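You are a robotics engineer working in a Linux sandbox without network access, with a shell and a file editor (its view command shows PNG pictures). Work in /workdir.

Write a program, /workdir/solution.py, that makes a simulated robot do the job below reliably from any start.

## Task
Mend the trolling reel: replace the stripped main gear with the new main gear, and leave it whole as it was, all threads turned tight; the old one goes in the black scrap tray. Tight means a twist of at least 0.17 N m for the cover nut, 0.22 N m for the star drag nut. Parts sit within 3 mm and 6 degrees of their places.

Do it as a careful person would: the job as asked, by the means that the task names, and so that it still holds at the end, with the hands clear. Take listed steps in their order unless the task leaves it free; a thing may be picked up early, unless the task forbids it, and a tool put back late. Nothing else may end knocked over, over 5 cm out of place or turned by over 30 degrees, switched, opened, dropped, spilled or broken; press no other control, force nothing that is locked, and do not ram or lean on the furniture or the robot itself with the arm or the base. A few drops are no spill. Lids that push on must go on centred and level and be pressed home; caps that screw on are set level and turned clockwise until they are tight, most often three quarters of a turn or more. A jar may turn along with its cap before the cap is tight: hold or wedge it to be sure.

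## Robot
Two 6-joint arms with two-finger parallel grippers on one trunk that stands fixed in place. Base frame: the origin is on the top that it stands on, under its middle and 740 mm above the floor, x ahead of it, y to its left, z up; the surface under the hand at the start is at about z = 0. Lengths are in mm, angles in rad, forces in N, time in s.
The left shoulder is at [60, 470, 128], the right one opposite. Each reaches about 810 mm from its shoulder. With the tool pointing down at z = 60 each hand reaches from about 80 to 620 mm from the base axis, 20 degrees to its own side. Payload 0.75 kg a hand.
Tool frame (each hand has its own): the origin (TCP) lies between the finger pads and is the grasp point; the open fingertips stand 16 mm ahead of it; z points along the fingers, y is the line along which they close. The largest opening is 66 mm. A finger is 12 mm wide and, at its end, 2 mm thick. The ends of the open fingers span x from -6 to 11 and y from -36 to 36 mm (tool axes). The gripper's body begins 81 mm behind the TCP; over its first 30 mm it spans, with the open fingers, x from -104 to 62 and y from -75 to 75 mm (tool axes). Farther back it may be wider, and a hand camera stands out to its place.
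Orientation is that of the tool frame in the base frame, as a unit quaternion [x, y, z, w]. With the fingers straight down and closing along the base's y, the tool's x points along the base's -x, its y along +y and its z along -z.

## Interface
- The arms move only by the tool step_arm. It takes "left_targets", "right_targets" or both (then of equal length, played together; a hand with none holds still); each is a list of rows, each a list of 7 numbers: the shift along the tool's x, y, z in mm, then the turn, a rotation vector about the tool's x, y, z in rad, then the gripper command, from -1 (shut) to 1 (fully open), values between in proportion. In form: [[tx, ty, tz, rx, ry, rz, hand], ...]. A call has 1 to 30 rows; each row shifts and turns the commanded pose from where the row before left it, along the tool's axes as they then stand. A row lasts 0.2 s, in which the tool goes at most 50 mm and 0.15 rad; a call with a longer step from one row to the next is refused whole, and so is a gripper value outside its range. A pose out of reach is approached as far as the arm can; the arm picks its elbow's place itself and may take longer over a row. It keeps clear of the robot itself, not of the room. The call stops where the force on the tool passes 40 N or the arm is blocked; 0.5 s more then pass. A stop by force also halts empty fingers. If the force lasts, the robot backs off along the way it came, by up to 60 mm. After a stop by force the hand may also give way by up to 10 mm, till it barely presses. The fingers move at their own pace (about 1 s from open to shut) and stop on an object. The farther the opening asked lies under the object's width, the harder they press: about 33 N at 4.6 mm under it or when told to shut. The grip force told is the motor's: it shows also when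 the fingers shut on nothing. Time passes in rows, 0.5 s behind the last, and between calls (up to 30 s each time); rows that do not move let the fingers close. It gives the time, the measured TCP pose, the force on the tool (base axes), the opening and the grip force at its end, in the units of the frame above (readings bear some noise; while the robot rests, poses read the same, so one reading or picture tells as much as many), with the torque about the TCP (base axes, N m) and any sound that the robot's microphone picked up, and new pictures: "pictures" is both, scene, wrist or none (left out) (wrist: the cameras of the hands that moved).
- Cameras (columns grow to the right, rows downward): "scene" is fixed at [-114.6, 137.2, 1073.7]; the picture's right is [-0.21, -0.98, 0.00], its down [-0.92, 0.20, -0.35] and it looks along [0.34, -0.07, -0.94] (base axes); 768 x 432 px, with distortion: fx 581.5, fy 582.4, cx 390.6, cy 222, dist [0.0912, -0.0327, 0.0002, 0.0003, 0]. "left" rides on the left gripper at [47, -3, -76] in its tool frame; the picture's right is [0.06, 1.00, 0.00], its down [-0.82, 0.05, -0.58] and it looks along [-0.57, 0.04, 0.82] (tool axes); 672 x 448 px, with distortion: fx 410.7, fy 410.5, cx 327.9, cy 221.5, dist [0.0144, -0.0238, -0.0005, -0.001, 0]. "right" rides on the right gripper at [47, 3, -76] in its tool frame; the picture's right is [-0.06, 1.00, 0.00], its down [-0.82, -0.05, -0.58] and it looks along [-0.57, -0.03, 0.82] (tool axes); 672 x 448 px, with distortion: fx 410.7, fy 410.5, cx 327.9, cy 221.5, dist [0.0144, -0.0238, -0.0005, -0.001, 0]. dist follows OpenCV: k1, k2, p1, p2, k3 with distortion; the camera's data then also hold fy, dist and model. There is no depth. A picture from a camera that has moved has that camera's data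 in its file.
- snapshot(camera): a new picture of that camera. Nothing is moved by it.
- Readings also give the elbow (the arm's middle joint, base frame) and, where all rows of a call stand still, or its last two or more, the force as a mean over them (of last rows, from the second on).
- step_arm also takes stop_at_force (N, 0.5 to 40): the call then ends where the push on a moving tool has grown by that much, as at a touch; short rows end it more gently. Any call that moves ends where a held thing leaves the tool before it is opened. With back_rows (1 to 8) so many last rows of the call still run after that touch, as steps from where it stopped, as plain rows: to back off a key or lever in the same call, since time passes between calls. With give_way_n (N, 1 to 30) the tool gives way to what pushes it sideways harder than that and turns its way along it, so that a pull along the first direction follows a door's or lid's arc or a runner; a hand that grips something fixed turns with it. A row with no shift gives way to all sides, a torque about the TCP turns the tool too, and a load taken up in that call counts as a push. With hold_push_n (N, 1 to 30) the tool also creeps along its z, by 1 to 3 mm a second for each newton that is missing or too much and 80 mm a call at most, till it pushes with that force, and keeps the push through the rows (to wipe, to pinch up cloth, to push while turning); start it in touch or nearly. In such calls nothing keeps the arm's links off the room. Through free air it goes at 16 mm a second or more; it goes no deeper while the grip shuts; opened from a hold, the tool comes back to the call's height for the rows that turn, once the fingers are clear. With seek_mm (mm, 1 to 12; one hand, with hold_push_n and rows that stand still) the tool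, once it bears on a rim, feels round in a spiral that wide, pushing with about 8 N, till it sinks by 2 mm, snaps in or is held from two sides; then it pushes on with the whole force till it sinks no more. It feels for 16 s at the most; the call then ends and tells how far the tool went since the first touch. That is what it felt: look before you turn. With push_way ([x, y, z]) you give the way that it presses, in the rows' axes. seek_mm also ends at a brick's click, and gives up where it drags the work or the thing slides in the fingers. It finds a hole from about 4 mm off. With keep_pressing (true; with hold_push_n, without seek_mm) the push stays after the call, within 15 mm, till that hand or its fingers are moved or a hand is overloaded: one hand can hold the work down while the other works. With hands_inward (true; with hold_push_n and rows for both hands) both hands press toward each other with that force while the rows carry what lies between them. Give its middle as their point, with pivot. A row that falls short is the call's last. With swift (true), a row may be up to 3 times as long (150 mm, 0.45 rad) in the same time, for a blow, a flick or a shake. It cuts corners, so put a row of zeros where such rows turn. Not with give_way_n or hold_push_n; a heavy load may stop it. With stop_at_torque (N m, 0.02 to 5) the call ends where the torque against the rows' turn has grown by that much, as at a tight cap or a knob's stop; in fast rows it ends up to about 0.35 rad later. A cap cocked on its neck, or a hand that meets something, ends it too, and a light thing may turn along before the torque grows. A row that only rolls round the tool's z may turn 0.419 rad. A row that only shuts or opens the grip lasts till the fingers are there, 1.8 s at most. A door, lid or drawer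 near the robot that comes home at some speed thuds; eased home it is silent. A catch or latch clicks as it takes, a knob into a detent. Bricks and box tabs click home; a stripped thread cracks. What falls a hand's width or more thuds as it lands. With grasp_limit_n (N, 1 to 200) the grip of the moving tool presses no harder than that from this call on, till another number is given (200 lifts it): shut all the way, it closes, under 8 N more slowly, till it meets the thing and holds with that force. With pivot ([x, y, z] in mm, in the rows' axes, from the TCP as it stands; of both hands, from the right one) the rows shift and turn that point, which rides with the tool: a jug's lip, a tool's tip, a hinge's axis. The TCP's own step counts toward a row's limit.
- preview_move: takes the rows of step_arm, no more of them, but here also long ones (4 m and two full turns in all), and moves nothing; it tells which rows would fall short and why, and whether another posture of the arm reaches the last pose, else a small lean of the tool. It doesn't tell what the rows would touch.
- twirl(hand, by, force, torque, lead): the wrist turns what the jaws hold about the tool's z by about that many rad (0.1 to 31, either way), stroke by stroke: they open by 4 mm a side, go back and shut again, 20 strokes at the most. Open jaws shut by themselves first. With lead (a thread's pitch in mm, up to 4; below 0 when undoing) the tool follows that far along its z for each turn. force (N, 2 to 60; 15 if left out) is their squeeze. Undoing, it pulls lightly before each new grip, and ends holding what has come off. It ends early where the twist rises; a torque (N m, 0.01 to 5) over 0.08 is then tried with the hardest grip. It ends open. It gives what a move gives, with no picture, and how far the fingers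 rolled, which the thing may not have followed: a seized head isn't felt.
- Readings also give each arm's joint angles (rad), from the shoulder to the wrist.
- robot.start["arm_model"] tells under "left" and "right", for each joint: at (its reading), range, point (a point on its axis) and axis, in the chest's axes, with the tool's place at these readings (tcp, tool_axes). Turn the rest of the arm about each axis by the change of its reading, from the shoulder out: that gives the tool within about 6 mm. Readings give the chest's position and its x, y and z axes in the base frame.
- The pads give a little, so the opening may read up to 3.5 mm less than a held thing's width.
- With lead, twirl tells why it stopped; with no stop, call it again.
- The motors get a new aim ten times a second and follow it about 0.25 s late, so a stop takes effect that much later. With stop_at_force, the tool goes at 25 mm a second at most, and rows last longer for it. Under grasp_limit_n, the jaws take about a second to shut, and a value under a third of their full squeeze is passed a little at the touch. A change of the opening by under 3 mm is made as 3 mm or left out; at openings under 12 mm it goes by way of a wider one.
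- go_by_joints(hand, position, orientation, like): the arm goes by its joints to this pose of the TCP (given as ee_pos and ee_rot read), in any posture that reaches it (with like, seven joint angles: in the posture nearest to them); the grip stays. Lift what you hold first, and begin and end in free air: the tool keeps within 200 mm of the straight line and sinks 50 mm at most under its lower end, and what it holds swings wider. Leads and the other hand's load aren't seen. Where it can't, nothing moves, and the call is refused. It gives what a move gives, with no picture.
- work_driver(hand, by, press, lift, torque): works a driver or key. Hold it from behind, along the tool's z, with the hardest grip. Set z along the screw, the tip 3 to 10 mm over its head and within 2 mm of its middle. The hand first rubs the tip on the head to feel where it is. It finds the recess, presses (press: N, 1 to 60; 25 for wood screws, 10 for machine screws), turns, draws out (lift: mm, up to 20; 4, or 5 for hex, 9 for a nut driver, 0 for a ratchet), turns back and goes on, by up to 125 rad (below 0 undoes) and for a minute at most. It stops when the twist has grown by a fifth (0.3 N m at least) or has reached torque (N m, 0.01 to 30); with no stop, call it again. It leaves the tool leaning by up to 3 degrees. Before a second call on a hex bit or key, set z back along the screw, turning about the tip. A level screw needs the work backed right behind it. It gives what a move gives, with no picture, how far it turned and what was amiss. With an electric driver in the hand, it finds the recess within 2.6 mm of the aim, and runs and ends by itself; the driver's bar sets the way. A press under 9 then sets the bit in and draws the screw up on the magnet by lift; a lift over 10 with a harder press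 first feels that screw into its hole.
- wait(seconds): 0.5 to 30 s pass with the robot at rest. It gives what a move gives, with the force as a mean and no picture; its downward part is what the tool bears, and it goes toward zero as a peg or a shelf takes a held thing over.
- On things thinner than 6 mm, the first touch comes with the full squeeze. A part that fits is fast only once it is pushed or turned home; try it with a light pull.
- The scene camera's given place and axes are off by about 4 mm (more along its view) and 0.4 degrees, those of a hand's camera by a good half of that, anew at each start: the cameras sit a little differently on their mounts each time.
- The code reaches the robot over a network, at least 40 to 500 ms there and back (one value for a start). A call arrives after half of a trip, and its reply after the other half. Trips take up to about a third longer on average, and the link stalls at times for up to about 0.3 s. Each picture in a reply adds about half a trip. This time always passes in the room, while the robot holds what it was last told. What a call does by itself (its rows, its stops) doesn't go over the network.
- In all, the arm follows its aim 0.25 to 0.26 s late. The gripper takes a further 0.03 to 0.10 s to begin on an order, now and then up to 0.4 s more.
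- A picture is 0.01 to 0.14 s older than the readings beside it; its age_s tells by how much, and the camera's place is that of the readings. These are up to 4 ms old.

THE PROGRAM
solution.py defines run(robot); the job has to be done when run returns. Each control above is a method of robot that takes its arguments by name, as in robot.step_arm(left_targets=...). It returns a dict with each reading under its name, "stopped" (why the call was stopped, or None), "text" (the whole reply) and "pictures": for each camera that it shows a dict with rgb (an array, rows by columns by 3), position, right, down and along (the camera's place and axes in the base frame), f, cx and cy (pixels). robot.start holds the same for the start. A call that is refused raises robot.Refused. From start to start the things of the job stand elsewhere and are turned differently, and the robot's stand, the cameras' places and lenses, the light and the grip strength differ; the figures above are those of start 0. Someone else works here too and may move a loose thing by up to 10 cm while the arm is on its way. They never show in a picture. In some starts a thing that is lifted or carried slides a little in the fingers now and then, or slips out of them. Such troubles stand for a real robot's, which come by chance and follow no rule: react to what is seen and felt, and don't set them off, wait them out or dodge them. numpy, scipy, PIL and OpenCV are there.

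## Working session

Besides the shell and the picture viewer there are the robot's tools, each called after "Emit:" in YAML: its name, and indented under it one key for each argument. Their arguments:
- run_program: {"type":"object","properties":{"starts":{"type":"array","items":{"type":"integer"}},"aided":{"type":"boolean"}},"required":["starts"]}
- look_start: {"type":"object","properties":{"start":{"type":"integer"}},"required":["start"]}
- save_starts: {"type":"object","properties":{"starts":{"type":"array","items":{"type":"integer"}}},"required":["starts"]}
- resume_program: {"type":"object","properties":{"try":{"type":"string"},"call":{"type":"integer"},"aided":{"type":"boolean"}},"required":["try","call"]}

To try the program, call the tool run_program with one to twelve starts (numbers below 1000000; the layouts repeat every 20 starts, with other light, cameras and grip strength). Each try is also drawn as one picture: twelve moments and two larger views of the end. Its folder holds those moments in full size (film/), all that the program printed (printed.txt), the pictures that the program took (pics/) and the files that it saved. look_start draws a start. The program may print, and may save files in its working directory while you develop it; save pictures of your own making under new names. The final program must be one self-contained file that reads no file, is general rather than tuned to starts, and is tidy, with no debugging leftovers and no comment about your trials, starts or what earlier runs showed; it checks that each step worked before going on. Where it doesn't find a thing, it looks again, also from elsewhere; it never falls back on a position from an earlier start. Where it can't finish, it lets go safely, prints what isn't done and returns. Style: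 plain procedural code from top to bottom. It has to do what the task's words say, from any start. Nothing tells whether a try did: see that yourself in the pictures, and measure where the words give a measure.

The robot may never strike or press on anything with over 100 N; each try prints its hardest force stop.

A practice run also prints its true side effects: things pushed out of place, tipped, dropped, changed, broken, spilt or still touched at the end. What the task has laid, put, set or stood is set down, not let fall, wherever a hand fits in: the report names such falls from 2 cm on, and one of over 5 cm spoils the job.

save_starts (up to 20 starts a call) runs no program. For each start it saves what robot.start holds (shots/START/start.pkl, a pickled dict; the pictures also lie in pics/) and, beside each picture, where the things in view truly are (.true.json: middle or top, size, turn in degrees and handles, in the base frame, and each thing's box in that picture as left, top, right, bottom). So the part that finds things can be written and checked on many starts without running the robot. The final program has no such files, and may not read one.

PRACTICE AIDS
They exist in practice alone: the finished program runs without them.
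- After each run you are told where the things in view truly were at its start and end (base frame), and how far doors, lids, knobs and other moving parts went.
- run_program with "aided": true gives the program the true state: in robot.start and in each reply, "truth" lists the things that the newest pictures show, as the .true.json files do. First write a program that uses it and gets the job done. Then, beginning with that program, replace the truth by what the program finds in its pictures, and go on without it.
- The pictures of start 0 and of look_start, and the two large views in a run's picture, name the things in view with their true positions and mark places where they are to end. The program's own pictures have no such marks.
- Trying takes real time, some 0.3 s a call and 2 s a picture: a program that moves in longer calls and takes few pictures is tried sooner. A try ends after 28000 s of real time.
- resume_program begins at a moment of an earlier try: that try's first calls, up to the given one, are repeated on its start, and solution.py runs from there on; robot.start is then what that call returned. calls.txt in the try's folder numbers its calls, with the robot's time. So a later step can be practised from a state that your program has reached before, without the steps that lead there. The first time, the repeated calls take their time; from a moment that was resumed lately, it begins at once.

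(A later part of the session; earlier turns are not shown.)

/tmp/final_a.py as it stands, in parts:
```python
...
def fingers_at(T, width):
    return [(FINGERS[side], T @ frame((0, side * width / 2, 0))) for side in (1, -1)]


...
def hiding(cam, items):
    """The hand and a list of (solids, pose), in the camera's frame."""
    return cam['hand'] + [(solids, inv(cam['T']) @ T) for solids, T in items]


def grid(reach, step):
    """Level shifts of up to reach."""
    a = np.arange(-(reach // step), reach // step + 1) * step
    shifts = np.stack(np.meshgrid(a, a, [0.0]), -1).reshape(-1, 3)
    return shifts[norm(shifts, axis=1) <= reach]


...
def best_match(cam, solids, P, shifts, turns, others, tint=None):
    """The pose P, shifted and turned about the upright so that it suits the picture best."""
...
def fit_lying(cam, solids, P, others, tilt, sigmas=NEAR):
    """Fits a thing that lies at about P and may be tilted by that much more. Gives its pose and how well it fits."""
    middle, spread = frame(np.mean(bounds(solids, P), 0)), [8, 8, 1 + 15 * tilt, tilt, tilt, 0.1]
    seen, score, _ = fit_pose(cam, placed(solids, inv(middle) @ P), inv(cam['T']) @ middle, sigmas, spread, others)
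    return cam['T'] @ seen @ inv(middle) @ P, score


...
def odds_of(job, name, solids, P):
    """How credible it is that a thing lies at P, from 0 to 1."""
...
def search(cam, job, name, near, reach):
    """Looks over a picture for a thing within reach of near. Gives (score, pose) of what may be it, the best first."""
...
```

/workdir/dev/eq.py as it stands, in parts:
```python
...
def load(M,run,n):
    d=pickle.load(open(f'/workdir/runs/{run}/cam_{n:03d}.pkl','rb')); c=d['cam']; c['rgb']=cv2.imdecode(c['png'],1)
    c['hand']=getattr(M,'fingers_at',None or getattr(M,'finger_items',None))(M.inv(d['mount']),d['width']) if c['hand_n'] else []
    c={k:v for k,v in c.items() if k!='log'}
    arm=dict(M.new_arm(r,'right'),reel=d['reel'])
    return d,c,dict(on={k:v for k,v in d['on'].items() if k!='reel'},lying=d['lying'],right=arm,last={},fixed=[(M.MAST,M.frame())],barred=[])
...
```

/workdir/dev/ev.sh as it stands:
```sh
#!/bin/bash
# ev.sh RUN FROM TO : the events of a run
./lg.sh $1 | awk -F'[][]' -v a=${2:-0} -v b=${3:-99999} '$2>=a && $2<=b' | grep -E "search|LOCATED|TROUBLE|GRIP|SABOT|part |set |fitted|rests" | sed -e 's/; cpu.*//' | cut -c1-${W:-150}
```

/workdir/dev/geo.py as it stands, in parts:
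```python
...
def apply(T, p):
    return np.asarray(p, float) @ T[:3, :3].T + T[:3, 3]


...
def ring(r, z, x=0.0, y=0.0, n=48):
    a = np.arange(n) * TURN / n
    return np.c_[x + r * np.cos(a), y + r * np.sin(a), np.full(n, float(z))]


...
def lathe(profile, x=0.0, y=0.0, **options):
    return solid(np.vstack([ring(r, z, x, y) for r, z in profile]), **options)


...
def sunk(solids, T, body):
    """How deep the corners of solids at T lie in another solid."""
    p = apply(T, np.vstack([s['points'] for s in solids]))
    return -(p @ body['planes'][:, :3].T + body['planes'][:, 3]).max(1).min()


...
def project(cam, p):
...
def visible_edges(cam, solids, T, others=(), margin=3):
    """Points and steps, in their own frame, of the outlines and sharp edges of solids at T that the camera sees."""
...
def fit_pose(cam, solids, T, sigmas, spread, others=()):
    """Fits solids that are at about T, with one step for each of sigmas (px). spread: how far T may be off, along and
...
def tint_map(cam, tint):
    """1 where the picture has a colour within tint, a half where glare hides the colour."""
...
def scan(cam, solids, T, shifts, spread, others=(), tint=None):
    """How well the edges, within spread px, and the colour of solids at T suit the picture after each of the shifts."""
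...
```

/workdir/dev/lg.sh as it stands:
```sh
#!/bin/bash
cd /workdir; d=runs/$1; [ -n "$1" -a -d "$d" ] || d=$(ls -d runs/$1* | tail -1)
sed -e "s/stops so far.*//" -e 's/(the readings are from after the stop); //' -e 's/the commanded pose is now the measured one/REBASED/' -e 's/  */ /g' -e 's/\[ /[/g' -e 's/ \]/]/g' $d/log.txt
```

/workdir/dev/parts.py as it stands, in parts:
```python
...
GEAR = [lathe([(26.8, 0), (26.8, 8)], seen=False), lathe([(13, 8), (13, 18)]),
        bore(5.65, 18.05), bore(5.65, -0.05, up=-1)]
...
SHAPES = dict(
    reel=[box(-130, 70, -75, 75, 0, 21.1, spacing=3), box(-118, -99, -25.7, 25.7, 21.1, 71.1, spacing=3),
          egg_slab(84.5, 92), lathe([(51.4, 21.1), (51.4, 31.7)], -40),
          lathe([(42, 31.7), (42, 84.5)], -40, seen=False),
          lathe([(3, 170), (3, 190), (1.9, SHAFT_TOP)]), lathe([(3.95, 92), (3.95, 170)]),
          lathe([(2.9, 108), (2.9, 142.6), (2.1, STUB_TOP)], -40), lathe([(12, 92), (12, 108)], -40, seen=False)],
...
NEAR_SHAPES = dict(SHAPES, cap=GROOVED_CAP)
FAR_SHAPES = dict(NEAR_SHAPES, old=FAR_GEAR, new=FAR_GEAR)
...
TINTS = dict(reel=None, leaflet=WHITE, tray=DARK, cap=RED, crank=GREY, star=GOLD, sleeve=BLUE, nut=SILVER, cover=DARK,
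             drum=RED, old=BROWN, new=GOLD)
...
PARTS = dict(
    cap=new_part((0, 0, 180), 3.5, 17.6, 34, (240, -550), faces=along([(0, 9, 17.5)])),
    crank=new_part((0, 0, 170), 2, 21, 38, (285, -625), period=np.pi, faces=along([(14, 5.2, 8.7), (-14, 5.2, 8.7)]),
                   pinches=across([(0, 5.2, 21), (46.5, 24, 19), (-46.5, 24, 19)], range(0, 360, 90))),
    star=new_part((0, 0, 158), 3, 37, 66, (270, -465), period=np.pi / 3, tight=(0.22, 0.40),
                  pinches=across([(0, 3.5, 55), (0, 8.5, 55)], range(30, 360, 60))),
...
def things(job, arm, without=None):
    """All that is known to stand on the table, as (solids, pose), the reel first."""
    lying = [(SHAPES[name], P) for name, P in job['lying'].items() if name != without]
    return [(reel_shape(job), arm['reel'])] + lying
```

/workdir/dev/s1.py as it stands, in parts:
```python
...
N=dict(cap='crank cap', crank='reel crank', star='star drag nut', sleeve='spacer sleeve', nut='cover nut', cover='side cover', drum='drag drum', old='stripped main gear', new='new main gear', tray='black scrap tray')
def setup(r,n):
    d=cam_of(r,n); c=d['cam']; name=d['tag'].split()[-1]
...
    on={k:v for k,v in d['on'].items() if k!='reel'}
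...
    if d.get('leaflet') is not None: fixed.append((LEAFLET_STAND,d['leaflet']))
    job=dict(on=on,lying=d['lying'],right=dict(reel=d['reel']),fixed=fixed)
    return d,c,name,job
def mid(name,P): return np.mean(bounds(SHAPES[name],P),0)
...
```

```bash
cd /workdir/dev; cat real.py; python3 real.py; python3 - <<'E'
import json,glob
for s in range(20):
    f=glob.glob(f'/workdir/shots/{s}/pics/*scene.true.json')
    if not f: continue
    d=json.load(open(f[0]))
    items=d if isinstance(d,list) else d.get('things',d)
    out=[]
    for t in items:
        if isinstance(t,dict) and any(k in t['name'] for k in ('tray','new main','leaflet','side cover')):
            out.append((t['name'][:10],[round(v) for v in t.get('centre',t.get('top',[0,0,0]))[:2]]))
    print(s,out)
E
```

```text
import glob,re
for f in sorted(glob.glob('/workdir/runs/*/log.txt')):
    t=open(f).read().split('\n'); sab=None
    for i,l in enumerate(t):
        m=re.match(r'\[(\d+)\] SABOTAGE',l)
        if m: sab=m[1]
        m=re.match(r'\[(\d+)\] TROUBLE (.*slipped.*)',l)
        if m and m[1]!=sab: print(f.split('/')[-2],m[1],m[2][:90])
029_start0 1204 the crank has slipped from the fingers [ 286.83 -629.05   41.05]
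029_start3 61 the crank has slipped from the fingers [167.17 -35.87 232.1 ]
029_start3 548 the cover nut has slipped from the fingers [164.27  50.07 206.83]
032_start7 76 the crank has slipped from the fingers [ 357.6  -418.56  149.46]
033_start114 544 the new gear has slipped from the fingers [ 299.67 -470.42  297.54]
036_start127 1359 the crank has slipped from the fingers [ 288.21 -627.37  124.  ]
036_start129 69 the crank has slipped from the fingers [ 365.24 -475.76  131.73]
036_start130 817 the new gear has slipped from the fingers [309.22 -13.97 204.63]
037_start133 64 the crank has slipped from the fingers [ 297.48 -614.88   88.19]
037_start133 681 the stripped gear has slipped from the fingers [155.69 -27.88 174.66]
037_start135 417 the cover nut has slipped from the fingers [ 204.66 -166.67  194.75]
0 [('new main g', [213, 205]), ('side cover', [219, -16]), ('black scra', [200, -279]), ('gear chang', [523, -143]), ('black scra', [200, -279]), ('white spar', [213, 205])]
1 [('new main g', [248, 166]), ('side cover', [208, -96]), ('black scra', [221, -331]), ('black scra', [221, -331]), ('gear chang', [556, -193]), ('white spar', [248, 166])]
2 [('new main g', [213, 195]), ('side cover', [167, -45]), ('black scra', [172, -273]), ('black scra', [172, -273]), ('gear chang', [514, -99])]
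3 [('new main g', [143, 267]), ('side cover', [165, 39]), ('black scra', [172, -240]), ('gear chang', [462, -72]), ('black scra', [172, -240]), ('white spar', [143, 267])]
4 [('new main g', [186, 311]), ('side cover', [197, 23]), ('black scra', [176, -176]), ('black scra', [176, -176]), ('gear chang', [521, -45]), ('white spar', [186, 311])]
5 [('new main g', [217, 237]), ('side cover', [160, -67]), ('black scra', [189, -280]), ('black scra', [189, -280]), ('white spar', [217, 237])]
6 [('new main g', [145, 278]), ('side cover', [171, 20]), ('black scra', [167, -231]), ('gear chang', [447, -93]), ('black scra', [167, -231]), ('white spar', [145, 278])]
7 [('new main g', [141, 279]), ('side cover', [175, 5]), ('black scra', [143, -233]), ('gear chang', [468, -102]), ('black scra', [143, -233]), ('white spar', [141, 279])]
8 [('new main g', [195, 238]), ('side cover', [191, -65]), ('black scra', [185, -270]), ('black scra', [185, -270]), ('white spar', [195, 238]), ('gear chang', [504, -87])]
9 [('new main g', [168, 270]), ('side cover', [153, 34]), ('black scra', [146, -231]), ('gear chang', [471, -102]), ('black scra', [146, -231]), ('white spar', [168, 270])]
10 [('new main g', [181, 231]), ('side cover', [193, -56]), ('black scra', [191, -275]), ('black scra', [191, -275]), ('gear chang', [503, -148]), ('white spar', [181, 231])]
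11 [('new main g', [206, 263]), ('side cover', [194, 27]), ('black scra', [191, -177]), ('gear chang', [502, -42]), ('black scra', [191, -177]), ('white spar', [206, 263])]
12 [('new main g', [208, 190]), ('side cover', [187, -63]), ('black scra', [177, -283]), ('black scra', [177, -283]), ('gear chang', [511, -102]), ('white spar', [208, 190])]
13 [('new main g', [172, 286]), ('side cover', [157, 4]), ('black scra', [150, -231]), ('gear chang', [464, -34]), ('black scra', [150, -231]), ('white spar', [172, 286])]
14 [('new main g', [255, 216]), ('side cover', [228, -55]), ('black scra', [223, -284]), ('black scra', [223, -284]), ('gear chang', [565, -97]), ('white spar', [255, 216])]
15 [('new main g', [249, 229]), ('side cover', [216, 10]), ('black scra', [213, -221]), ('black scra', [213, -221]), ('white spar', [249, 229]), ('gear chang', [570, -55])]
16 [('new main g', [218, 235]), ('side cover', [203, -11]), ('black scra', [168, -281]), ('gear chang', [525, -120]), ('black scra', [168, -281]), ('white spar', [218, 235])]
17 [('new main g', [257, 236]), ('side cover', [233, 25]), ('black scra', [260, -224]), ('black scra', [260, -224]), ('white spar', [257, 236]), ('gear chang', [550, -71])]
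18 [('new main g', [193, 199]), ('side cover', [174, -70]), ('black scra', [191, -276]), ('black scra', [191, -276]), ('gear chang', [502, -84]), ('white spar', [193, 199])]
19 [('new main g', [150, 275]), ('side cover', [143, -15]), ('black scra', [170, -226]), ('black scra', [170, -226]), ('gear chang', [485, -31]), ('white spar', [150, 275])]
```

View /workdir/start0/pics/000_scene.png

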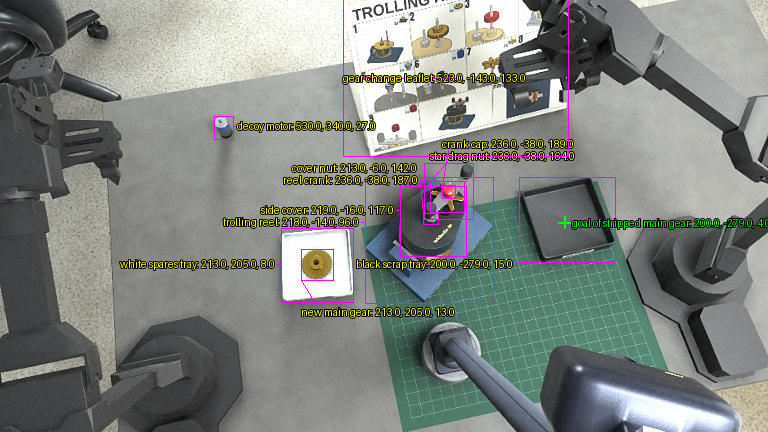

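```bash
cd /workdir/dev; W=170 ./ev.sh 043_start143 0 9999 | grep -n -A22 "SABOTAGE old" | head -50; cat s1.py
```

```text
87:[670] SABOTAGE old [157.9, 17.0, 180.6]
88-[670] TROUBLE the stripped gear has slipped from the fingers [158.14 12.62 183.27]
89-[688] search old 0.07 [158. 8. 102.] 2; 0.04 [145. 10. 117.] 91; 0.03 [154. -2. 111.] 177
90-[690] search old 0.19 [158. 10. 99.] 2; 0.17 [164. 10. 113.] 170; 0.09 [164. 9. 124.] 95
91-[693] search old 0.10 [157. 2. 118.] 95; 0.06 [141. 22. 109.] 179; 0.06 [165. -1. 120.] 94
92-[695] search old 0.08 [143. 11. 116.] 88; 0.07 [152. 15. 117.] 89; 0.05 [145. 10. 118.] 92
93-[697] search old 0.10 [153. -3. 117.] 90; 0.09 [151. 4. 117.] 90; 0.07 [151. 3. 118.] 93
94-[700] search old 0.06 [153. 10. 112.] 170; 0.04 [155. 7. 91.] 10; 0.03 [145. 16. 118.] 92
95-[703] search old 0.01 [160. 12. 101.] 2; 0.01 [163. 6. 117.] 95; 0.00 [161. 13. 112.] 176
96-[706] search old 0.24 [137. -27. 117.] 90; 0.22 [138. -27. 117.] 90; 0.21 [151. -10. 108.] 176
97-[708] search old 0.04 [181. -17. 117.] 89; 0.03 [164. -3. 118.] 94; 0.02 [145. 27. 109.] 179
98-[709] search old 0.07 [166. -2. 118.] 90; 0.04 [175. -15. 118.] 89; 0.04 [148. 2. 117.] 87
99-[712] search old 0.04 [157. -22. 119.] 89; 0.03 [151. -5. 117.] 89; 0.02 [150. 2. 117.] 89
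100-[716] search old 0.05 [147. 41. 134.] 92; 0.01 [155. -12. 117.] 87; 0.00 [170. 205. 18.] 178
101-[718] search old 0.00 [365. -82. 28.] 93; 0.00 [371. -81. 27.] 88; 0.00 [364. -105. 27.] 93
102-[732] search old 0.01 [197. 39. 117.] 82; 0.00 [187. 51. 118.] 89; 0.00 [186. 47. 118.] 93
103-[735] search old 0.00 [162. -718. 0.] 0; 0.00 [176. -667. 0.] 0; 0.00 [201. -601. 0.] 0
104-[738] search old 0.00 [192. 639. -0.] 1; 0.00 [189. 654. 0.] 2; 0.00 [261. 329. 0.] 0
105-[741] search old 0.11 [154. 13. 94.] 4; 0.11 [167. 6. 111.] 165; 0.11 [178. -0. 120.] 95
106-[743] search old 0.00 [-10. -266. 0.] 2; 0.00 [-15. -192. 1.] 4; 0.00 [52. -289. 0.] 1
107-[746] search old 0.00 [60. 313. 0.] 1; 0.00 [60. 335. 0.] 1; 0.00 [130. 217. -0.] 0
108-[749] search old 0.00 [404. -309. 27.] 91; 0.00 [400. -316. 26.] 89; 0.00 [403. -322. 27.] 90
109-[752] search old 0.00 [183. 713. 27.] 90; 0.00 [176. 715. 27.] 89; 0.00 [185. 713. 27.] 91
# re-run saved searches offline: s1.py RUN:CALL ...
from vw import *
import find, time
find.dbg=lambda *a:None; find.keep=lambda *a,**k:None; find.time=time
from find import *
N=dict(cap='crank cap', crank='reel crank', star='star drag nut', sleeve='spacer sleeve', nut='cover nut', cover='side cover', drum='drag drum', old='stripped main gear', new='new main gear', tray='black scrap tray')
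def setup(r,n):
    d=cam_of(r,n); c=d['cam']; name=d['tag'].split()[-1]
    c['hand']=fingers_at(inv(d['mount']),d['width']) if c['hand_n'] else []
    on={k:v for k,v in d['on'].items() if k!='reel'}
    fixed=[(MAST,frame()),(UNDER_SHOULDER,frame((60,470,128))),(UNDER_SHOULDER,frame((60,-470,128)))]
    if d.get('leaflet') is not None: fixed.append((LEAFLET_STAND,d['leaflet']))
    job=dict(on=on,lying=d['lying'],right=dict(reel=d['reel']),fixed=fixed)
    return d,c,name,job
def mid(name,P): return np.mean(bounds(SHAPES[name],P),0)
if __name__=='__main__':
  for a in sys.argv[1:]:
    r,n=a.split(':'); d,c,name,job=setup(r,n); t=d['truths'][N[name]]
    f=search(c,job,name,d['near'],d['reach'])
    print(a,name,t['centre'],t['yaw'],t['tilt'],'near',d['near'].round(),d['reach'],*['%.2f %s %d;'%(s,mid(name,P).round(),np.degrees(np.arccos(min(1,P[2,2])))) for s,P in f[:3]])
    view=inv(c['T']); solids=NEAR_SHAPES[name]; others=c['hand']+[(s,view@T) for s,T in things(job,job['right'])+job['fixed']]
    best=None
    for yaw in np.arange(0,TURN,0.05):
        R=resting(name,solids,t['tilt'],yaw); R=frame(np.array(t['centre'])-mid(name,R))@R
        sh=grid(12,1.5); sc=scan(c,solids,view@R,sh@view[:3,:3].T,3,others)
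        if best is None or sc.max()>best[0]: best=(sc.max(),frame(sh[sc.argmax()])@R)
    P,fit=fit_lying(c,solids,best[1],others,0.06)
    z=np.zeros((1,3))
    print('   truth: rough %.2f fit %.2f scan %.2f with tint %.2f'%(best[0],fit,scan(c,solids,view@P,z,2,others)[0],scan(c,solids,view@P,z,2,others,LOOKS[name][0])[0]),mid(name,P).round(),'collide',collide([(solids,P)],things(job,job['right'])[1:],-6),collide([(solids,P)],job['fixed'],-6))
```

```bash
cd /workdir/dev; ./lg.sh 043_start144 | grep -E "SABOT|TROUBLE|LOCATED|GRIP|STOP" | cut -c1-230
```

```text
[22] LOCATED tray [171.4 -177.01 -1.58] [-0. 0. 1.] truth ([176.0, -176.0, 15.0], -85.0, 0)
[37] SABOTAGE cap [208.0, -161.1, 248.9]
[37] STOP pad [201.8 -166.5 234.9] z [-0.4 -0.] lag [-16.4 166.2 -1.3 -1.3 -1.4 109.9] w 33.8 F [1.7 5.9 3.2] [-0.13 0.12 -0.01] roll 1.52 heard: thud
[37] TROUBLE the crank cap has slipped from the fingers [205.27 -167.98 252.59]
[60] LOCATED cap [262.39 -41.53 9.61] [0.85 0.53 -0.03] truth ([264.0, -40.0, 32.0], -49.0, 90)
[60] TROUBLE the hand has no room to take the crank cap [189.54 -61.24 280.01]
[83] LOCATED cap [262.49 -41.28 9.63] [0.85 0.53 -0.02] truth ([264.0, -40.0, 32.0], -49.0, 90)
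[83] TROUBLE the hand has no room to take the crank cap [191.52 -62.52 279.1]
[107] LOCATED cap [262.6 -41.17 9.66] [0.84 0.54 -0.02] truth ([264.0, -40.0, 32.0], -49.0, 90)
[107] TROUBLE the hand has no room to take the crank cap [191.31 -64.1 280.78]
[131] LOCATED cap [254.94 -45.57 30.65] [0.7 0.71 -0.04] truth ([264.0, -40.0, 32.0], -49.0, 90)
[131] GRIP right cap False lean 40.0 33.9
[165] GRIP right cap False lean -34.0 34.0
[200] GRIP right cap True lean -0.0 34.0
[367] SABOTAGE sleeve [216.2, -118.1, 218.2]
[367] STOP pad [211. -123.8 205.] z [-0. -0.5] lag [-23.1 122.7 10.4 0. -2.1 76.6] w 32.5 F [4. 8.2 3.] [-0.14 0.06 0.02] roll 0.97 heard: thud
[367] TROUBLE the spacer sleeve has slipped from the fingers [214.62 -123.08 222.69]
[392] LOCATED sleeve [81.13 -103.65 9.19] [0.05 -1. -0.05] truth ([86.0, -113.0, 9.0], -92.0, 90)
[392] GRIP right sleeve False lean 16.0 33.1
[396] GRIP right sleeve False lean 8.0 33.1
[400] TROUBLE the spacer sleeve is not where it was [74.21 -117.9 77.98]
[426] LOCATED sleeve [75.14 -109.86 6.76] [1. -0.02 0.] truth ([86.0, -113.0, 9.0], -92.0, 90)
[426] GRIP right sleeve False lean 6.0 25.4
[436] STOP pad [84.6 -110.7 5.3] z [8.8 14.5] lag [2.9 6.9 -1.9 1.1 0.4 -0.7] w 25.7 F [-1.1 -2.8 5.4] [-0.05 0.16 0.01] roll 1.83 
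[436] TROUBLE the right hand has met something [85.49 -115.35 22.74]
[452] GRIP right sleeve False lean 8.0 25.4
[463] STOP pad [85.8 -111.1 5.] z [8.4 14.] lag [1.5 9.2 -1.7 1.7 0.4 -0.2] w 25.5 F [-0.5 -4.6 4.9] [0.02 0.13 0.03] roll 1.8 
[463] TROUBLE the right hand has met something [86.84 -115.64 22.46]
[479] GRIP right sleeve False lean 8.0 25.4
[490] STOP pad [84.8 -107.5 5.4] z [8.2 14.8] lag [2.4 3.5 -5.5 0.7 0.4 -0.8] w 25.7 F [-0.2 -3.2 5.4] [0.03 0.1 0.03] roll 1.8 
[490] TROUBLE the right hand has met something [85.91 -112.31 22.81]
[506] GRIP right sleeve False lean 8.0 25.4
[517] STOP pad [86.7 -107.6 5.3] z [8.8 14.7] lag [0.1 5.7 -4. 0.9 0.6 -0.6] w 25.5 F [-0.1 -4.3 4.9] [0.07 0.14 0.03] roll 1.82 
[517] TROUBLE the right hand has met something [87.59 -112.41 22.74]
[533] GRIP right sleeve False lean 8.0 25.4
[546] STOP pad [85.4 -106.5 5.1] z [8.1 15.1] lag [1.3 4.1 -5.9 0.6 0.1 -0.7] w 26.0 F [-0.5 -3.1 6.2] [0.03 0.17 0.04] roll 1.79 
[546] TROUBLE the right hand has met something [86.52 -111.37 22.49]
```

```bash
cd /workdir/dev; python3 vw.py 043_start143:688 043_start143:690 043_start143:693 043_start143:697 043_start143:700 043_start143:703 -c 3 -s 0.8; cp ../v/a.png ../v/b.png; python3 vw.py 043_start144:60 043_start144:131 043_start144:392 043_start144:400 043_start144:426 043_start144:431 -c 3 -s 0.8; ls ../runs/043_start144/ | grep cam_4 | head -20; ./lg.sh 043_start144 | awk -F'[][]' '$2>=50 && $2<=62 || $2>=420 && $2<=437' | cut -c1-200
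```

```text
cam_400.pkl
cam_413.pkl
cam_419.pkl
cam_422.pkl
cam_426.pkl
cam_430.pkl
cam_433.pkl
cam_449.pkl
cam_456.pkl
cam_459.pkl
cam_476.pkl
cam_483.pkl
cam_486.pkl
[51] tray 0.85 [0.62 1.48 -1.04 0. 0. -0.62] [172.02 -175.53 -2.62] ([176.0, -176.0, 15.0], -85.0, 0)
[54] search cap 0.44 [251. -42. 31.] 89; 0.43 [252. -44. 30.] 88; 0.39 [265. -26. 0.] 1; cpu 45
[57] search cap 0.31 [266. -46. 30.] 88; 0.31 [253. -47. 32.] 87; 0.29 [254. -47. 32.] 86; cpu 46
[60] search cap 0.45 [262. -42. 10.] 91; 0.43 [264. -43. 10.] 91; 0.38 [260. -40. 22.] 3; cpu 46
[60] LOCATED cap [262.39 -41.53 9.61] [0.85 0.53 -0.03] truth ([264.0, -40.0, 32.0], -49.0, 90)
[60] TROUBLE the hand has no room to take the crank cap [189.54 -61.24 280.01]
[422] search sleeve 0.27 [90. -110. 8.] 91; 0.25 [74. -110. 8.] 88; 0.23 [90. -110. 9.] 92; cpu 83
[426] search sleeve 0.42 [75. -110. 7.] 89; 0.42 [91. -110. 7.] 90; 0.40 [75. -110. 7.] 89; cpu 84
[426] LOCATED sleeve [75.14 -109.86 6.76] [1. -0.02 0.] truth ([86.0, -113.0, 9.0], -92.0, 90)
[426] GRIP right sleeve False lean 6.0 25.4
[430] part sleeve 0.74 [1.45 1.23 -1.18 0.17 -0.29 -0.31] [76.58 -108.63 5.59]
[432] settle 1 [-0.32 1.27 0.79 0.13 0.1 0.13]
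[433] part sleeve 0.76 [-0.36 -0.46 1.27 0.07 -1.73 -0.57] [76.22 -109.1 6.86]
[436] STOP pad [84.6 -110.7 5.3] z [8.8 14.5] lag [2.9 6.9 -1.9 1.1 0.4 -0.7] w 25.7 F [-1.1 -2.8 5.4] [-0.05 0.16 0.01] roll 1.83 
[436] TROUBLE the right hand has met something [85.49 -115.35 22.74]Traceback (most recent call last):
  File "/workdir/dev/vw.py", line 16, in <module>
    d=cam_of(r,n); c=d['cam']; items=[]
  File "/workdir/dev/vw.py", line 8, in cam_of
    d=pickle.load(open(f'{rundir(r)}/cam_{int(n):03d}.pkl','rb'))
                  ~~~~^^^^^^^^^^^^^^^^^^^^^^^^^^^^^^^^^^^^^^^^^^
FileNotFoundError: [Errno 2] No such file or directory: '/workdir/runs/043_start144/cam_431.pkl'
```

View /workdir/v/b.png

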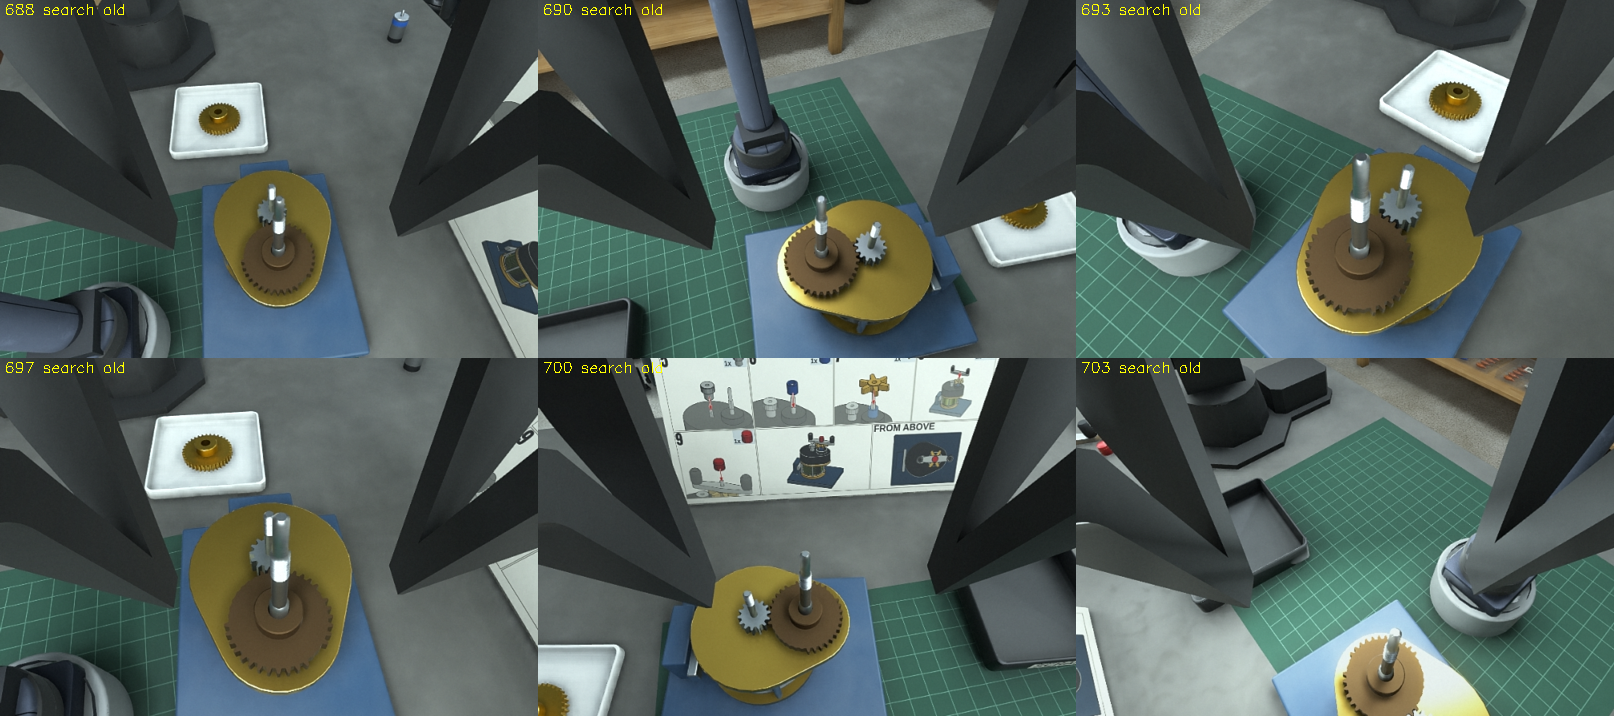

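```bash
cd /workdir/dev; export OMP_NUM_THREADS=1; sed -i 's/LOOKS\[name\]\[0\]/TINTS[name]/' s1.py; cat > s8.py <<'E'
from s1 import *
for a in sys.argv[1:]:
    r,n=a.split(':'); d,c,name,job=setup(r,n)
    view=inv(c['T']); others=hiding(c,things(job,job['right'])+job['fixed'])
    z=np.zeros((1,3)); out=[]
    for solids in (NEAR_SHAPES[name],FAR_SHAPES[name],[lathe([(26, 0), (26, 8)]), *GEAR[1:]]):
        P=d['reel']@PARTS[name]['seat']
        P=best_match(c,solids,P,grid(10,1.0),(0,),others)
        P,fit=fit_lying(c,solids,P,others,0.06)
        out.append('fit %.2f scan %.2f tint %.2f odds %.2f %s'%(fit,scan(c,solids,view@P,z,2,others)[0],scan(c,solids,view@P,z,2,others,TINTS[name])[0],odds_of(job,name,solids,P),(inv(d['reel'])@P)[:3,3].round()))
    uv=project(c,apply(view@P,ring(19,8,n=12))).astype(int); hsv=cv2.cvtColor(c['rgb'].astype(np.float32)/255,cv2.COLOR_RGB2HSV)
    print(a,'pixel %.2f'%(norm(c['T'][:3,3]-d['near'])/c['f']),*out,np.median(hsv[uv[:,1].clip(0,447),uv[:,0].clip(0,671)],0).round(2),sep=' | ')
E
python3 s8.py 043_start143:{688,690,693,695,697,700,703} 043_start139:{703,705,707} 2>&1 | tail -12; W=170 ./ev.sh 043_start139 680 712
```

```text
043_start143:688 | pixel 0.89 | fit 0.78 scan 0.62 tint 0.06 odds 1.00 [-1. -0. 95.] | fit 0.62 scan 0.36 tint 0.12 odds 1.00 [  3.   0. 103.] | fit 0.52 scan 0.32 tint 0.08 odds 1.00 [  3.  -1. 103.] | [36.67  0.43  0.32]
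043_start143:690 | pixel 0.89 | fit 0.75 scan 0.54 tint 0.28 odds 1.00 [ 0. -1. 96.] | fit 0.61 scan 0.41 tint 0.27 odds 1.00 [  1.   0. 100.] | fit 0.58 scan 0.37 tint 0.25 odds 1.00 [  1.   1. 102.] | [35.63  0.43  0.4 ]
043_start143:693 | pixel 0.44 | fit 0.78 scan 0.60 tint 0.20 odds 1.00 [-0. -0. 96.] | fit 0.54 scan 0.33 tint 0.19 odds 1.00 [  2.   2. 102.] | fit 0.53 scan 0.38 tint 0.16 odds 1.00 [  2.   1. 103.] | [36.44  0.44  0.35]
043_start143:695 | pixel 0.45 | fit 0.79 scan 0.63 tint 0.06 odds 1.00 [-0.  0. 95.] | fit 0.53 scan 0.38 tint 0.06 odds 1.00 [ 1. -1. 99.] | fit 0.51 scan 0.39 tint 0.15 odds 1.00 [  2.  -2. 104.] | [36.98  0.43  0.33]
043_start143:697 | pixel 0.44 | fit 0.78 scan 0.62 tint 0.12 odds 1.00 [ 0. -0. 96.] | fit 0.55 scan 0.38 tint 0.14 odds 1.00 [  3.   0. 103.] | fit 0.52 scan 0.39 tint 0.15 odds 1.00 [  3.  -1. 105.] | [36.37  0.43  0.33]
043_start143:700 | pixel 0.89 | fit 0.74 scan 0.56 tint 0.11 odds 1.00 [ 1.  1. 96.] | fit 0.66 scan 0.45 tint 0.13 odds 1.00 [  1.  -1. 101.] | fit 0.60 scan 0.42 tint 0.07 odds 1.00 [  1.  -2. 103.] | [36.54  0.44  0.33]
043_start143:703 | pixel 0.86 | fit 0.76 scan 0.55 tint 0.00 odds 1.00 [-0. -1. 96.] | fit 0.63 scan 0.38 tint 0.03 odds 1.00 [-0. -0. 99.] | fit 0.60 scan 0.39 tint 0.00 odds 1.00 [ -1.   1. 103.] | [38.31  0.43  0.61]
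043_start139:703 | pixel 0.90 | fit 0.79 scan 0.63 tint 0.48 odds 1.00 [-1.  1. 96.] | fit 0.63 scan 0.39 tint 0.35 odds 1.00 [  2.   1. 102.] | fit 0.57 scan 0.38 tint 0.35 odds 1.00 [  2.  -0. 103.] | [30.76  0.51  0.5 ]
043_start139:705 | pixel 0.65 | fit 0.75 scan 0.58 tint 0.44 odds 1.00 [-1. -1. 96.] | fit 0.61 scan 0.40 tint 0.37 odds 1.00 [  2.   1. 101.] | fit 0.56 scan 0.42 tint 0.37 odds 1.00 [  1.   0. 102.] | [30.21  0.5   0.58]
043_start139:707 | pixel 0.65 | fit 0.79 scan 0.63 tint 0.48 odds 1.00 [-0.  1. 95.] | fit 0.60 scan 0.41 tint 0.34 odds 1.00 [  1.  -0. 101.] | fit 0.55 scan 0.38 tint 0.35 odds 1.00 [  1.  -1. 101.] | [31.04  0.51  0.49]
[684] SABOTAGE old [140.3, -40.4, 230.7]
[684] TROUBLE the stripped gear has slipped from the fingers [149.07 -44.64 230.94]
[703] search old 0.22 [151. -48. 101.] 2; 0.13 [149. -51. 112.] 172; 0.10 [161. -54. 117.] 90
[705] search old 0.19 [153. -61. 117.] 87; 0.16 [153. -42. 118.] 90; 0.14 [158. -48. 118.] 90
[707] search old 0.36 [151. -46. 94.] 1; 0.23 [139. -39. 117.] 87; 0.16 [136. -44. 118.] 88
[707] LOCATED old [150.88 -45.8 93.84] [-0.02 -0.01 1.] truth ([145.0, -42.0, 105.0], -86.0, 0)
[709] fitted old 0.83 [-0.03 -0.13 0.3 0.13 0.13 -0.]
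[711] fitted old 0.71 [0.17 -0.09 0.06 -0.09 0.15 0.]
```

```bash
cd /workdir/dev; export OMP_NUM_THREADS=1; cat vw.py | head -14; cat > h1.py <<'E'
# HSV of each part over all runs
from vw import *
import glob,os,collections
from find import *
R=collections.defaultdict(list)
for rd in sorted(glob.glob('/workdir/runs/0[2-4]*')):
    if int(os.path.basename(rd)[:3])<29: continue
    per=collections.defaultdict(list)
    for f in sorted(glob.glob(rd+'/cam_*.pkl')):
        d=pickle.load(open(f,'rb'))
        if d['tag']!='part': continue
        c=d['cam']; name,T=c['show'][0]
        if len(per[name])>=8: continue
        c['rgb']=cv2.imdecode(c['png'],1)
        solids=SHAPES[name]
        hand=fingers_at(inv(d['mount']),d['width'])
        own,step=visible_edges(c,solids,T,hand)
        if len(own)<10 or fit_pose(c,solids,T,(1.5,),[.01]*3+[1e-4]*3,hand)[1]<0.68: continue
        p=apply(T,own); middles=apply(T,[s['middle'] for s in solids if s['planes'] is not None])
        nearest=middles[norm(p[::5,None]-middles,axis=2).argmin(1)]
        uv=project(c,0.65*p[::5]+0.35*nearest).round().astype(int)
        hsv=cv2.cvtColor(cv2.GaussianBlur(c['rgb'].astype(np.float32)/255,(0,0),0.8),cv2.COLOR_RGB2HSV); hsv[...,0]=(hsv[...,0]+60)%360-60
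        per[name].append(np.r_[np.median(hsv[uv[:,1],uv[:,0]],0),tint_map(c,TINTS[name])[uv[:,1]+1,uv[:,0]+1].mean()])
    for k,v in per.items():
        if v: R[k].append((os.path.basename(rd),np.median(v,0)))
pickle.dump(dict(R),open('/tmp/hsv.pkl','wb'))
np.set_printoptions(precision=2,suppress=True,linewidth=200)
for k,v in R.items():
    a=np.array([x for _,x in v]); print(k,len(a),TINTS[k],'min',a.min(0),'med',np.median(a,0),'max',a.max(0))
E
time python3 h1.py
```

```text
import sys,pickle,glob,argparse
from util import *
from see import *
from mont import mont
def last(): return sorted(glob.glob('/workdir/runs/*'))[-1]
def rundir(r): return last() if r is None else (glob.glob(f'/workdir/runs/{r}')+glob.glob(f'/workdir/runs/{r}*'))[0]
def cam_of(r,n):
    d=pickle.load(open(f'{rundir(r)}/cam_{int(n):03d}.pkl','rb'))
    if 'png' in d['cam']: d['cam']['rgb']=cv2.imdecode(d['cam']['png'],1)
    return d
if __name__=='__main__':
    p=argparse.ArgumentParser();p.add_argument('n',nargs='*');p.add_argument('-r');p.add_argument('-c',type=int,default=2);p.add_argument('-s',type=float,default=1);p.add_argument('-o',action='store_true');p.add_argument('-k',type=int,nargs=4);p.add_argument('-g',type=float,default=1)
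    a=p.parse_args(); ims=[]
    for n in a.n or [f.split('_')[-1][:-4] for f in sorted(glob.glob(rundir(a.r)+'/cam_*.pkl'))]:
cap 43 ((-20, 0.42, 0.15), (12, 1, 1)) min [-8.38  0.3   0.74  0.38] med [-3.63  0.61  0.95  0.7 ] max [0.28 0.72 1.   0.98]
crank 41 ((-60, 0, 0), (300, 0.3, 1)) min [22.29  0.02  0.21  0.98] med [211.64   0.06   0.34   1.  ] max [236.86   0.2    0.54   1.  ]
sleeve 36 ((205, 0.6, 0.15), (235, 1, 1)) min [216.48   0.73   0.35   0.64] med [218.73   0.78   0.71   0.8 ] max [220.58   0.84   0.96   0.94]
star 43 ((36, 0.45, 0.15), (58, 1, 1)) min [38.95  0.31  0.49  0.48] med [43.38  0.63  0.62  0.88] max [53.95  0.67  0.9   0.94]
nut 38 ((-60, 0, 0.18), (300, 0.33, 1)) min [24.17  0.02  0.5   0.74] med [207.85   0.08   0.78   0.91] max [236.43   0.18   1.     1.  ]
cover 33 ((-60, 0, 0), (300, 0.3, 0.6)) min [36.24  0.03  0.21  0.9 ] med [210.44   0.09   0.35   0.95] max [242.15   0.2    0.5    0.98]
drum 27 ((-20, 0.42, 0.15), (12, 1, 1)) min [-4.92  0.76  0.51  0.83] med [-3.72  0.83  0.63  0.86] max [-2.09  0.86  0.91  0.95]
tray 25 ((-60, 0, 0), (300, 0.3, 0.6)) min [-23.83   0.02   0.16   0.64] med [205.63   0.06   0.21   1.  ] max [248.94   0.19   0.28   1.  ]
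old 26 ((16, 0.33, 0.15), (36, 0.7, 1)) min [27.8   0.38  0.41  0.  ] med [30.2   0.47  0.54  0.83] max [39.72  0.53  0.8   0.87]
new 26 ((36, 0.45, 0.15), (58, 1, 1)) min [40.63  0.41  0.14  0.36] med [43.6   0.7   0.54  0.89] max [48.48  0.75  0.65  0.91]
real	1m20.735s
user	0m44.543s
sys	0m7.635s
```

```bash
cd /workdir/dev; python3 - <<'E'
import pickle,numpy as np
np.set_printoptions(precision=2,suppress=True,linewidth=200)
R=pickle.load(open('/tmp/hsv.pkl','rb'))
D={k:dict(v) for k,v in R.items()}
for r in sorted(D['cap']):
    print(r[:3],r[9:].ljust(4),*[(str(D[k][r]) if r in D[k] else '-').ljust(28) for k in ('old','new','star','cap')],D['nut'].get(r))
E
```

```text
029 0    [30.71  0.48  0.47  0.74]    [44.38  0.71  0.49  0.83]    [43.06  0.64  0.57  0.93]    [-2.73  0.57  0.93  0.75]    [202.77   0.06   0.66   0.87]
029 3    [27.8   0.51  0.54  0.83]    [40.63  0.72  0.57  0.87]    [40.67  0.63  0.65  0.85]    [-2.8   0.59  0.94  0.8 ]    [232.96   0.05   0.73   0.96]
030 6    -                            -                            [42.86  0.65  0.51  0.93]    [-2.04  0.67  0.85  0.97]    [201.82   0.06   0.61   0.78]
030 8    -                            -                            -                            [-2.52  0.66  0.99  0.98]    None
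032 10   -                            -                            -                            [-4.82  0.42  0.89  0.5 ]    None
032 7    [30.96  0.53  0.64  0.87]    [41.51  0.75  0.5   0.83]    [41.25  0.67  0.63  0.86]    [0.28 0.56 1.   0.7 ]        [71.21  0.03  0.62  0.83]
032 8    [27.99  0.47  0.61  0.87]    [43.29  0.69  0.56  0.87]    [41.49  0.63  0.68  0.9 ]    [-4.94  0.63  1.    0.6 ]    [222.51   0.09   0.78   0.96]
032 9    [28.56  0.48  0.49  0.83]    [42.89  0.7   0.54  0.89]    [41.56  0.64  0.57  0.93]    [-3.75  0.64  0.93  0.89]    [217.84   0.09   0.66   0.86]
033 101  [29.78  0.46  0.46  0.83]    [43.64  0.69  0.49  0.89]    [44.01  0.62  0.51  0.9 ]    [-4.19  0.7   0.94  0.85]    [214.51   0.12   0.67   0.87]
033 102  [34.42  0.47  0.6   0.87]    [44.33  0.7   0.65  0.91]    [46.33  0.63  0.73  0.88]    [-3.92  0.3   0.97  0.38]    [191.97   0.07   0.93   1.  ]
033 104  [30.03  0.47  0.41  0.74]    [46.18  0.67  0.54  0.91]    [42.74  0.62  0.62  0.93]    [-3.85  0.61  0.92  0.9 ]    [214.84   0.09   0.83   0.91]
033 106  [29.98  0.43  0.44  0.74]    [45.72  0.67  0.57  0.85]    [44.29  0.6   0.54  0.84]    [-8.38  0.51  0.96  0.55]    [216.85   0.15   0.81   0.91]
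033 111  [32.24  0.47  0.42  0.74]    [45.03  0.69  0.52  0.87]    [45.15  0.62  0.58  0.88]    [-2.83  0.58  0.91  0.9 ]    [201.19   0.09   0.8    0.83]
033 112  [30.55  0.5   0.58  0.87]    [44.38  0.72  0.53  0.91]    [43.38  0.65  0.65  0.93]    [-1.94  0.56  1.    0.55]    [196.84   0.04   0.83   0.96]
033 113  [29.43  0.49  0.49  0.83]    [43.3   0.7   0.49  0.87]    [42.56  0.63  0.59  0.93]    [-3.2   0.63  0.96  0.7 ]    [215.46   0.08   0.69   0.74]
033 114  [31.16  0.46  0.53  0.83]    [47.05  0.67  0.51  0.91]    [45.03  0.61  0.62  0.9 ]    [-4.48  0.58  1.    0.55]    [205.64   0.1    0.91   0.91]
034 115  -                            -                            [46.43  0.6   0.58  0.88]    [-3.82  0.66  0.85  0.91]    [205.34   0.14   0.84   0.83]
034 117  -                            -                            [41.38  0.65  0.64  0.86]    [-2.44  0.65  1.    0.89]    [185.34   0.04   0.8    0.9 ]
034 120  -                            -                            [47.37  0.31  0.9   0.48]    [-5.22  0.5   0.92  0.55]    [214.06   0.11   0.72   0.74]
035 121  -                            -                            [43.78  0.62  0.65  0.89]    [-3.63  0.5   1.    0.55]    None
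035 122  -                            -                            [45.1   0.61  0.74  0.77]    [-4.37  0.36  0.97  0.47]    None
035 123  -                            -                            [41.18  0.63  0.71  0.75]    [-4.3   0.47  1.    0.53]    None
035 124  -                            -                            [38.95  0.62  0.56  0.52]    [-5.07  0.72  0.83  0.95]    None
035 125  -                            -                            -                            [-0.51  0.67  0.95  0.65]    None
035 126  -                            -                            [44.87  0.64  0.81  0.74]    [-1.32  0.54  0.93  0.55]    None
036 127  [28.84  0.5   0.49  0.78]    [42.78  0.69  0.54  0.91]    [41.96  0.64  0.62  0.93]    [-2.22  0.63  0.98  0.65]    [112.71   0.04   0.66   1.  ]
036 128  [30.48  0.44  0.47  0.74]    [43.35  0.41  0.14  0.36]    [43.99  0.62  0.49  0.91]    [-4.13  0.69  0.93  0.9 ]    [208.86   0.11   0.58   0.9 ]
036 129  [28.9   0.47  0.51  0.74]    [41.49  0.71  0.5   0.87]    [42.28  0.63  0.55  0.89]    [-3.92  0.58  1.    0.55]    [215.53   0.08   0.77   0.91]
036 130  [32.19  0.42  0.57  0.87]    [45.31  0.66  0.6   0.91]    [45.81  0.56  0.82  0.77]    [-6.2   0.43  0.88  0.55]    [213.38   0.14   0.9    1.  ]
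036 131  -                            -                            [40.29  0.65  0.74  0.75]    [-1.42  0.49  1.    0.55]    None
036 132  [30.21  0.47  0.54  0.87]    [42.12  0.71  0.52  0.91]    [43.56  0.62  0.59  0.91]    [-3.9   0.61  1.    0.7 ]    [197.46   0.02   0.92   1.  ]
037 133  [30.25  0.47  0.61  0.83]    [43.57  0.7   0.48  0.87]    [43.53  0.62  0.59  0.91]    [-3.21  0.63  0.93  0.7 ]    [206.85   0.09   0.67   0.85]
037 134  [28.52  0.5   0.57  0.87]    [44.82  0.68  0.55  0.87]    [41.31  0.64  0.6   0.89]    [-2.41  0.65  0.95  0.95]    [225.94   0.04   0.71   0.96]
037 135  [31.99  0.45  0.7   0.87]    [44.86  0.68  0.63  0.91]    [44.25  0.59  0.78  0.86]    [-4.    0.63  0.99  0.95]    [194.63   0.03   0.95   1.  ]
037 136  [30.19  0.52  0.8   0.87]    [41.38  0.73  0.63  0.91]    [40.11  0.67  0.73  0.88]    [-0.41  0.39  1.    0.47]    [41.03  0.02  0.89  0.91]
037 137  -                            -                            [46.08  0.58  0.59  0.82]    [-6.34  0.66  0.94  0.85]    [215.02   0.17   0.57   0.97]
037 138  -                            -                            [44.37  0.64  0.63  0.93]    [-2.43  0.38  0.99  0.47]    [170.56   0.02   0.9    0.87]
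043 139  [30.91  0.51  0.59  0.87]    [45.    0.7   0.57  0.91]    [42.67  0.66  0.65  0.94]    [0.07 0.61 1.   0.55]        [114.81   0.02   0.85   0.87]
043 140  [29.56  0.49  0.72  0.87]    [41.93  0.71  0.55  0.91]    [42.2   0.64  0.69  0.88]    [-3.21  0.56  1.    0.75]    [210.9    0.04   0.87   0.96]
043 141  [39.72  0.38  0.49  0.  ]    [48.48  0.68  0.49  0.89]    [53.95  0.57  0.55  0.81]    [-6.51  0.55  0.87  0.6 ]    [192.61   0.18   0.78   0.99]
043 142  [29.25  0.46  0.58  0.83]    [42.56  0.7   0.5   0.89]    [42.6   0.63  0.56  0.9 ]    [-3.84  0.61  0.95  0.9 ]    [215.59   0.09   0.78   0.87]
043 143  -                            -                            [48.55  0.61  0.49  0.75]    [-3.18  0.63  0.78  0.85]    [187.25   0.1    0.61   0.88]
043 144  -                            -                            [42.08  0.65  0.51  0.9 ]    [-2.11  0.72  0.74  0.97]    None
```

```bash
cd /workdir/dev; export OMP_NUM_THREADS=1; python3 vw.py 043_start144:57 043_start144:60 043_start144:131 043_start144:392 043_start144:426 043_start144:433 -o -c 3 -s 0.8; cat > s9.py <<'E'
from s1 import *
for a in sys.argv[1:]:
    r,n=a.split(':'); d,c,name,job=setup(r,n); t=d['truths'][N[name]]
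    f=search(c,job,name,d['near'],d['reach'])
    print(a,t['centre'],apply(inv(d['reel']),t['centre']).round(),'cam',c['T'][:3,3].round())
    for s,P in f[:6]:
        print('   %.2f'%s,mid(name,P).round(),apply(inv(d['reel']),mid(name,P)).round(),round(np.degrees(np.arccos(min(1,P[2,2])))),'sunk %.1f'%sunk(SHAPES[name],inv(d['reel'])@P,SHAPES['reel'][0]),odds_of(job,name,SHAPES[name],P))
E
python3 s9.py 043_start144:{57,60}
```

```text
043_start144:57 [264.0, -40.0, 32.0] [30. 75. 32.] cam [ 292. -126.  287.]
   0.31 [260. -40.  30.] [31. 71. 31.] 89 sunk -0.1 1.0
   0.31 [259. -42.  32.] [32. 71. 33.] 88 sunk -1.7 1.0
   0.29 [259. -42.  32.] [32. 71. 32.] 87 sunk -1.5 1.0
   0.28 [260. -40.  30.] [31. 71. 31.] 88 sunk 0.1 1.0
   0.28 [259. -40.  30.] [31. 71. 31.] 4 sunk -0.2 1.0
   0.25 [261. -41.  31.] [31. 72. 31.] 97 sunk 0.2 1.0
043_start144:60 [264.0, -40.0, 32.0] [30. 75. 32.] cam [143. -75. 362.]
   0.45 [269. -37.   9.] [27. 80. 10.] 91 sunk 7.0 1.0
   0.43 [269. -37.  10.] [27. 80. 10.] 91 sunk 7.4 1.0
   0.38 [259. -41.  30.] [31. 70. 31.] 4 sunk -0.3 1.0
   0.38 [268. -39.   9.] [29. 79. 10.] 90 sunk 8.3 0.5
   0.30 [261. -41.  30.] [31. 72. 31.] 93 sunk -0.3 1.0
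   0.28 [270. -37.   9.] [27. 81. 10.] 92 sunk 4.9 1.0
```

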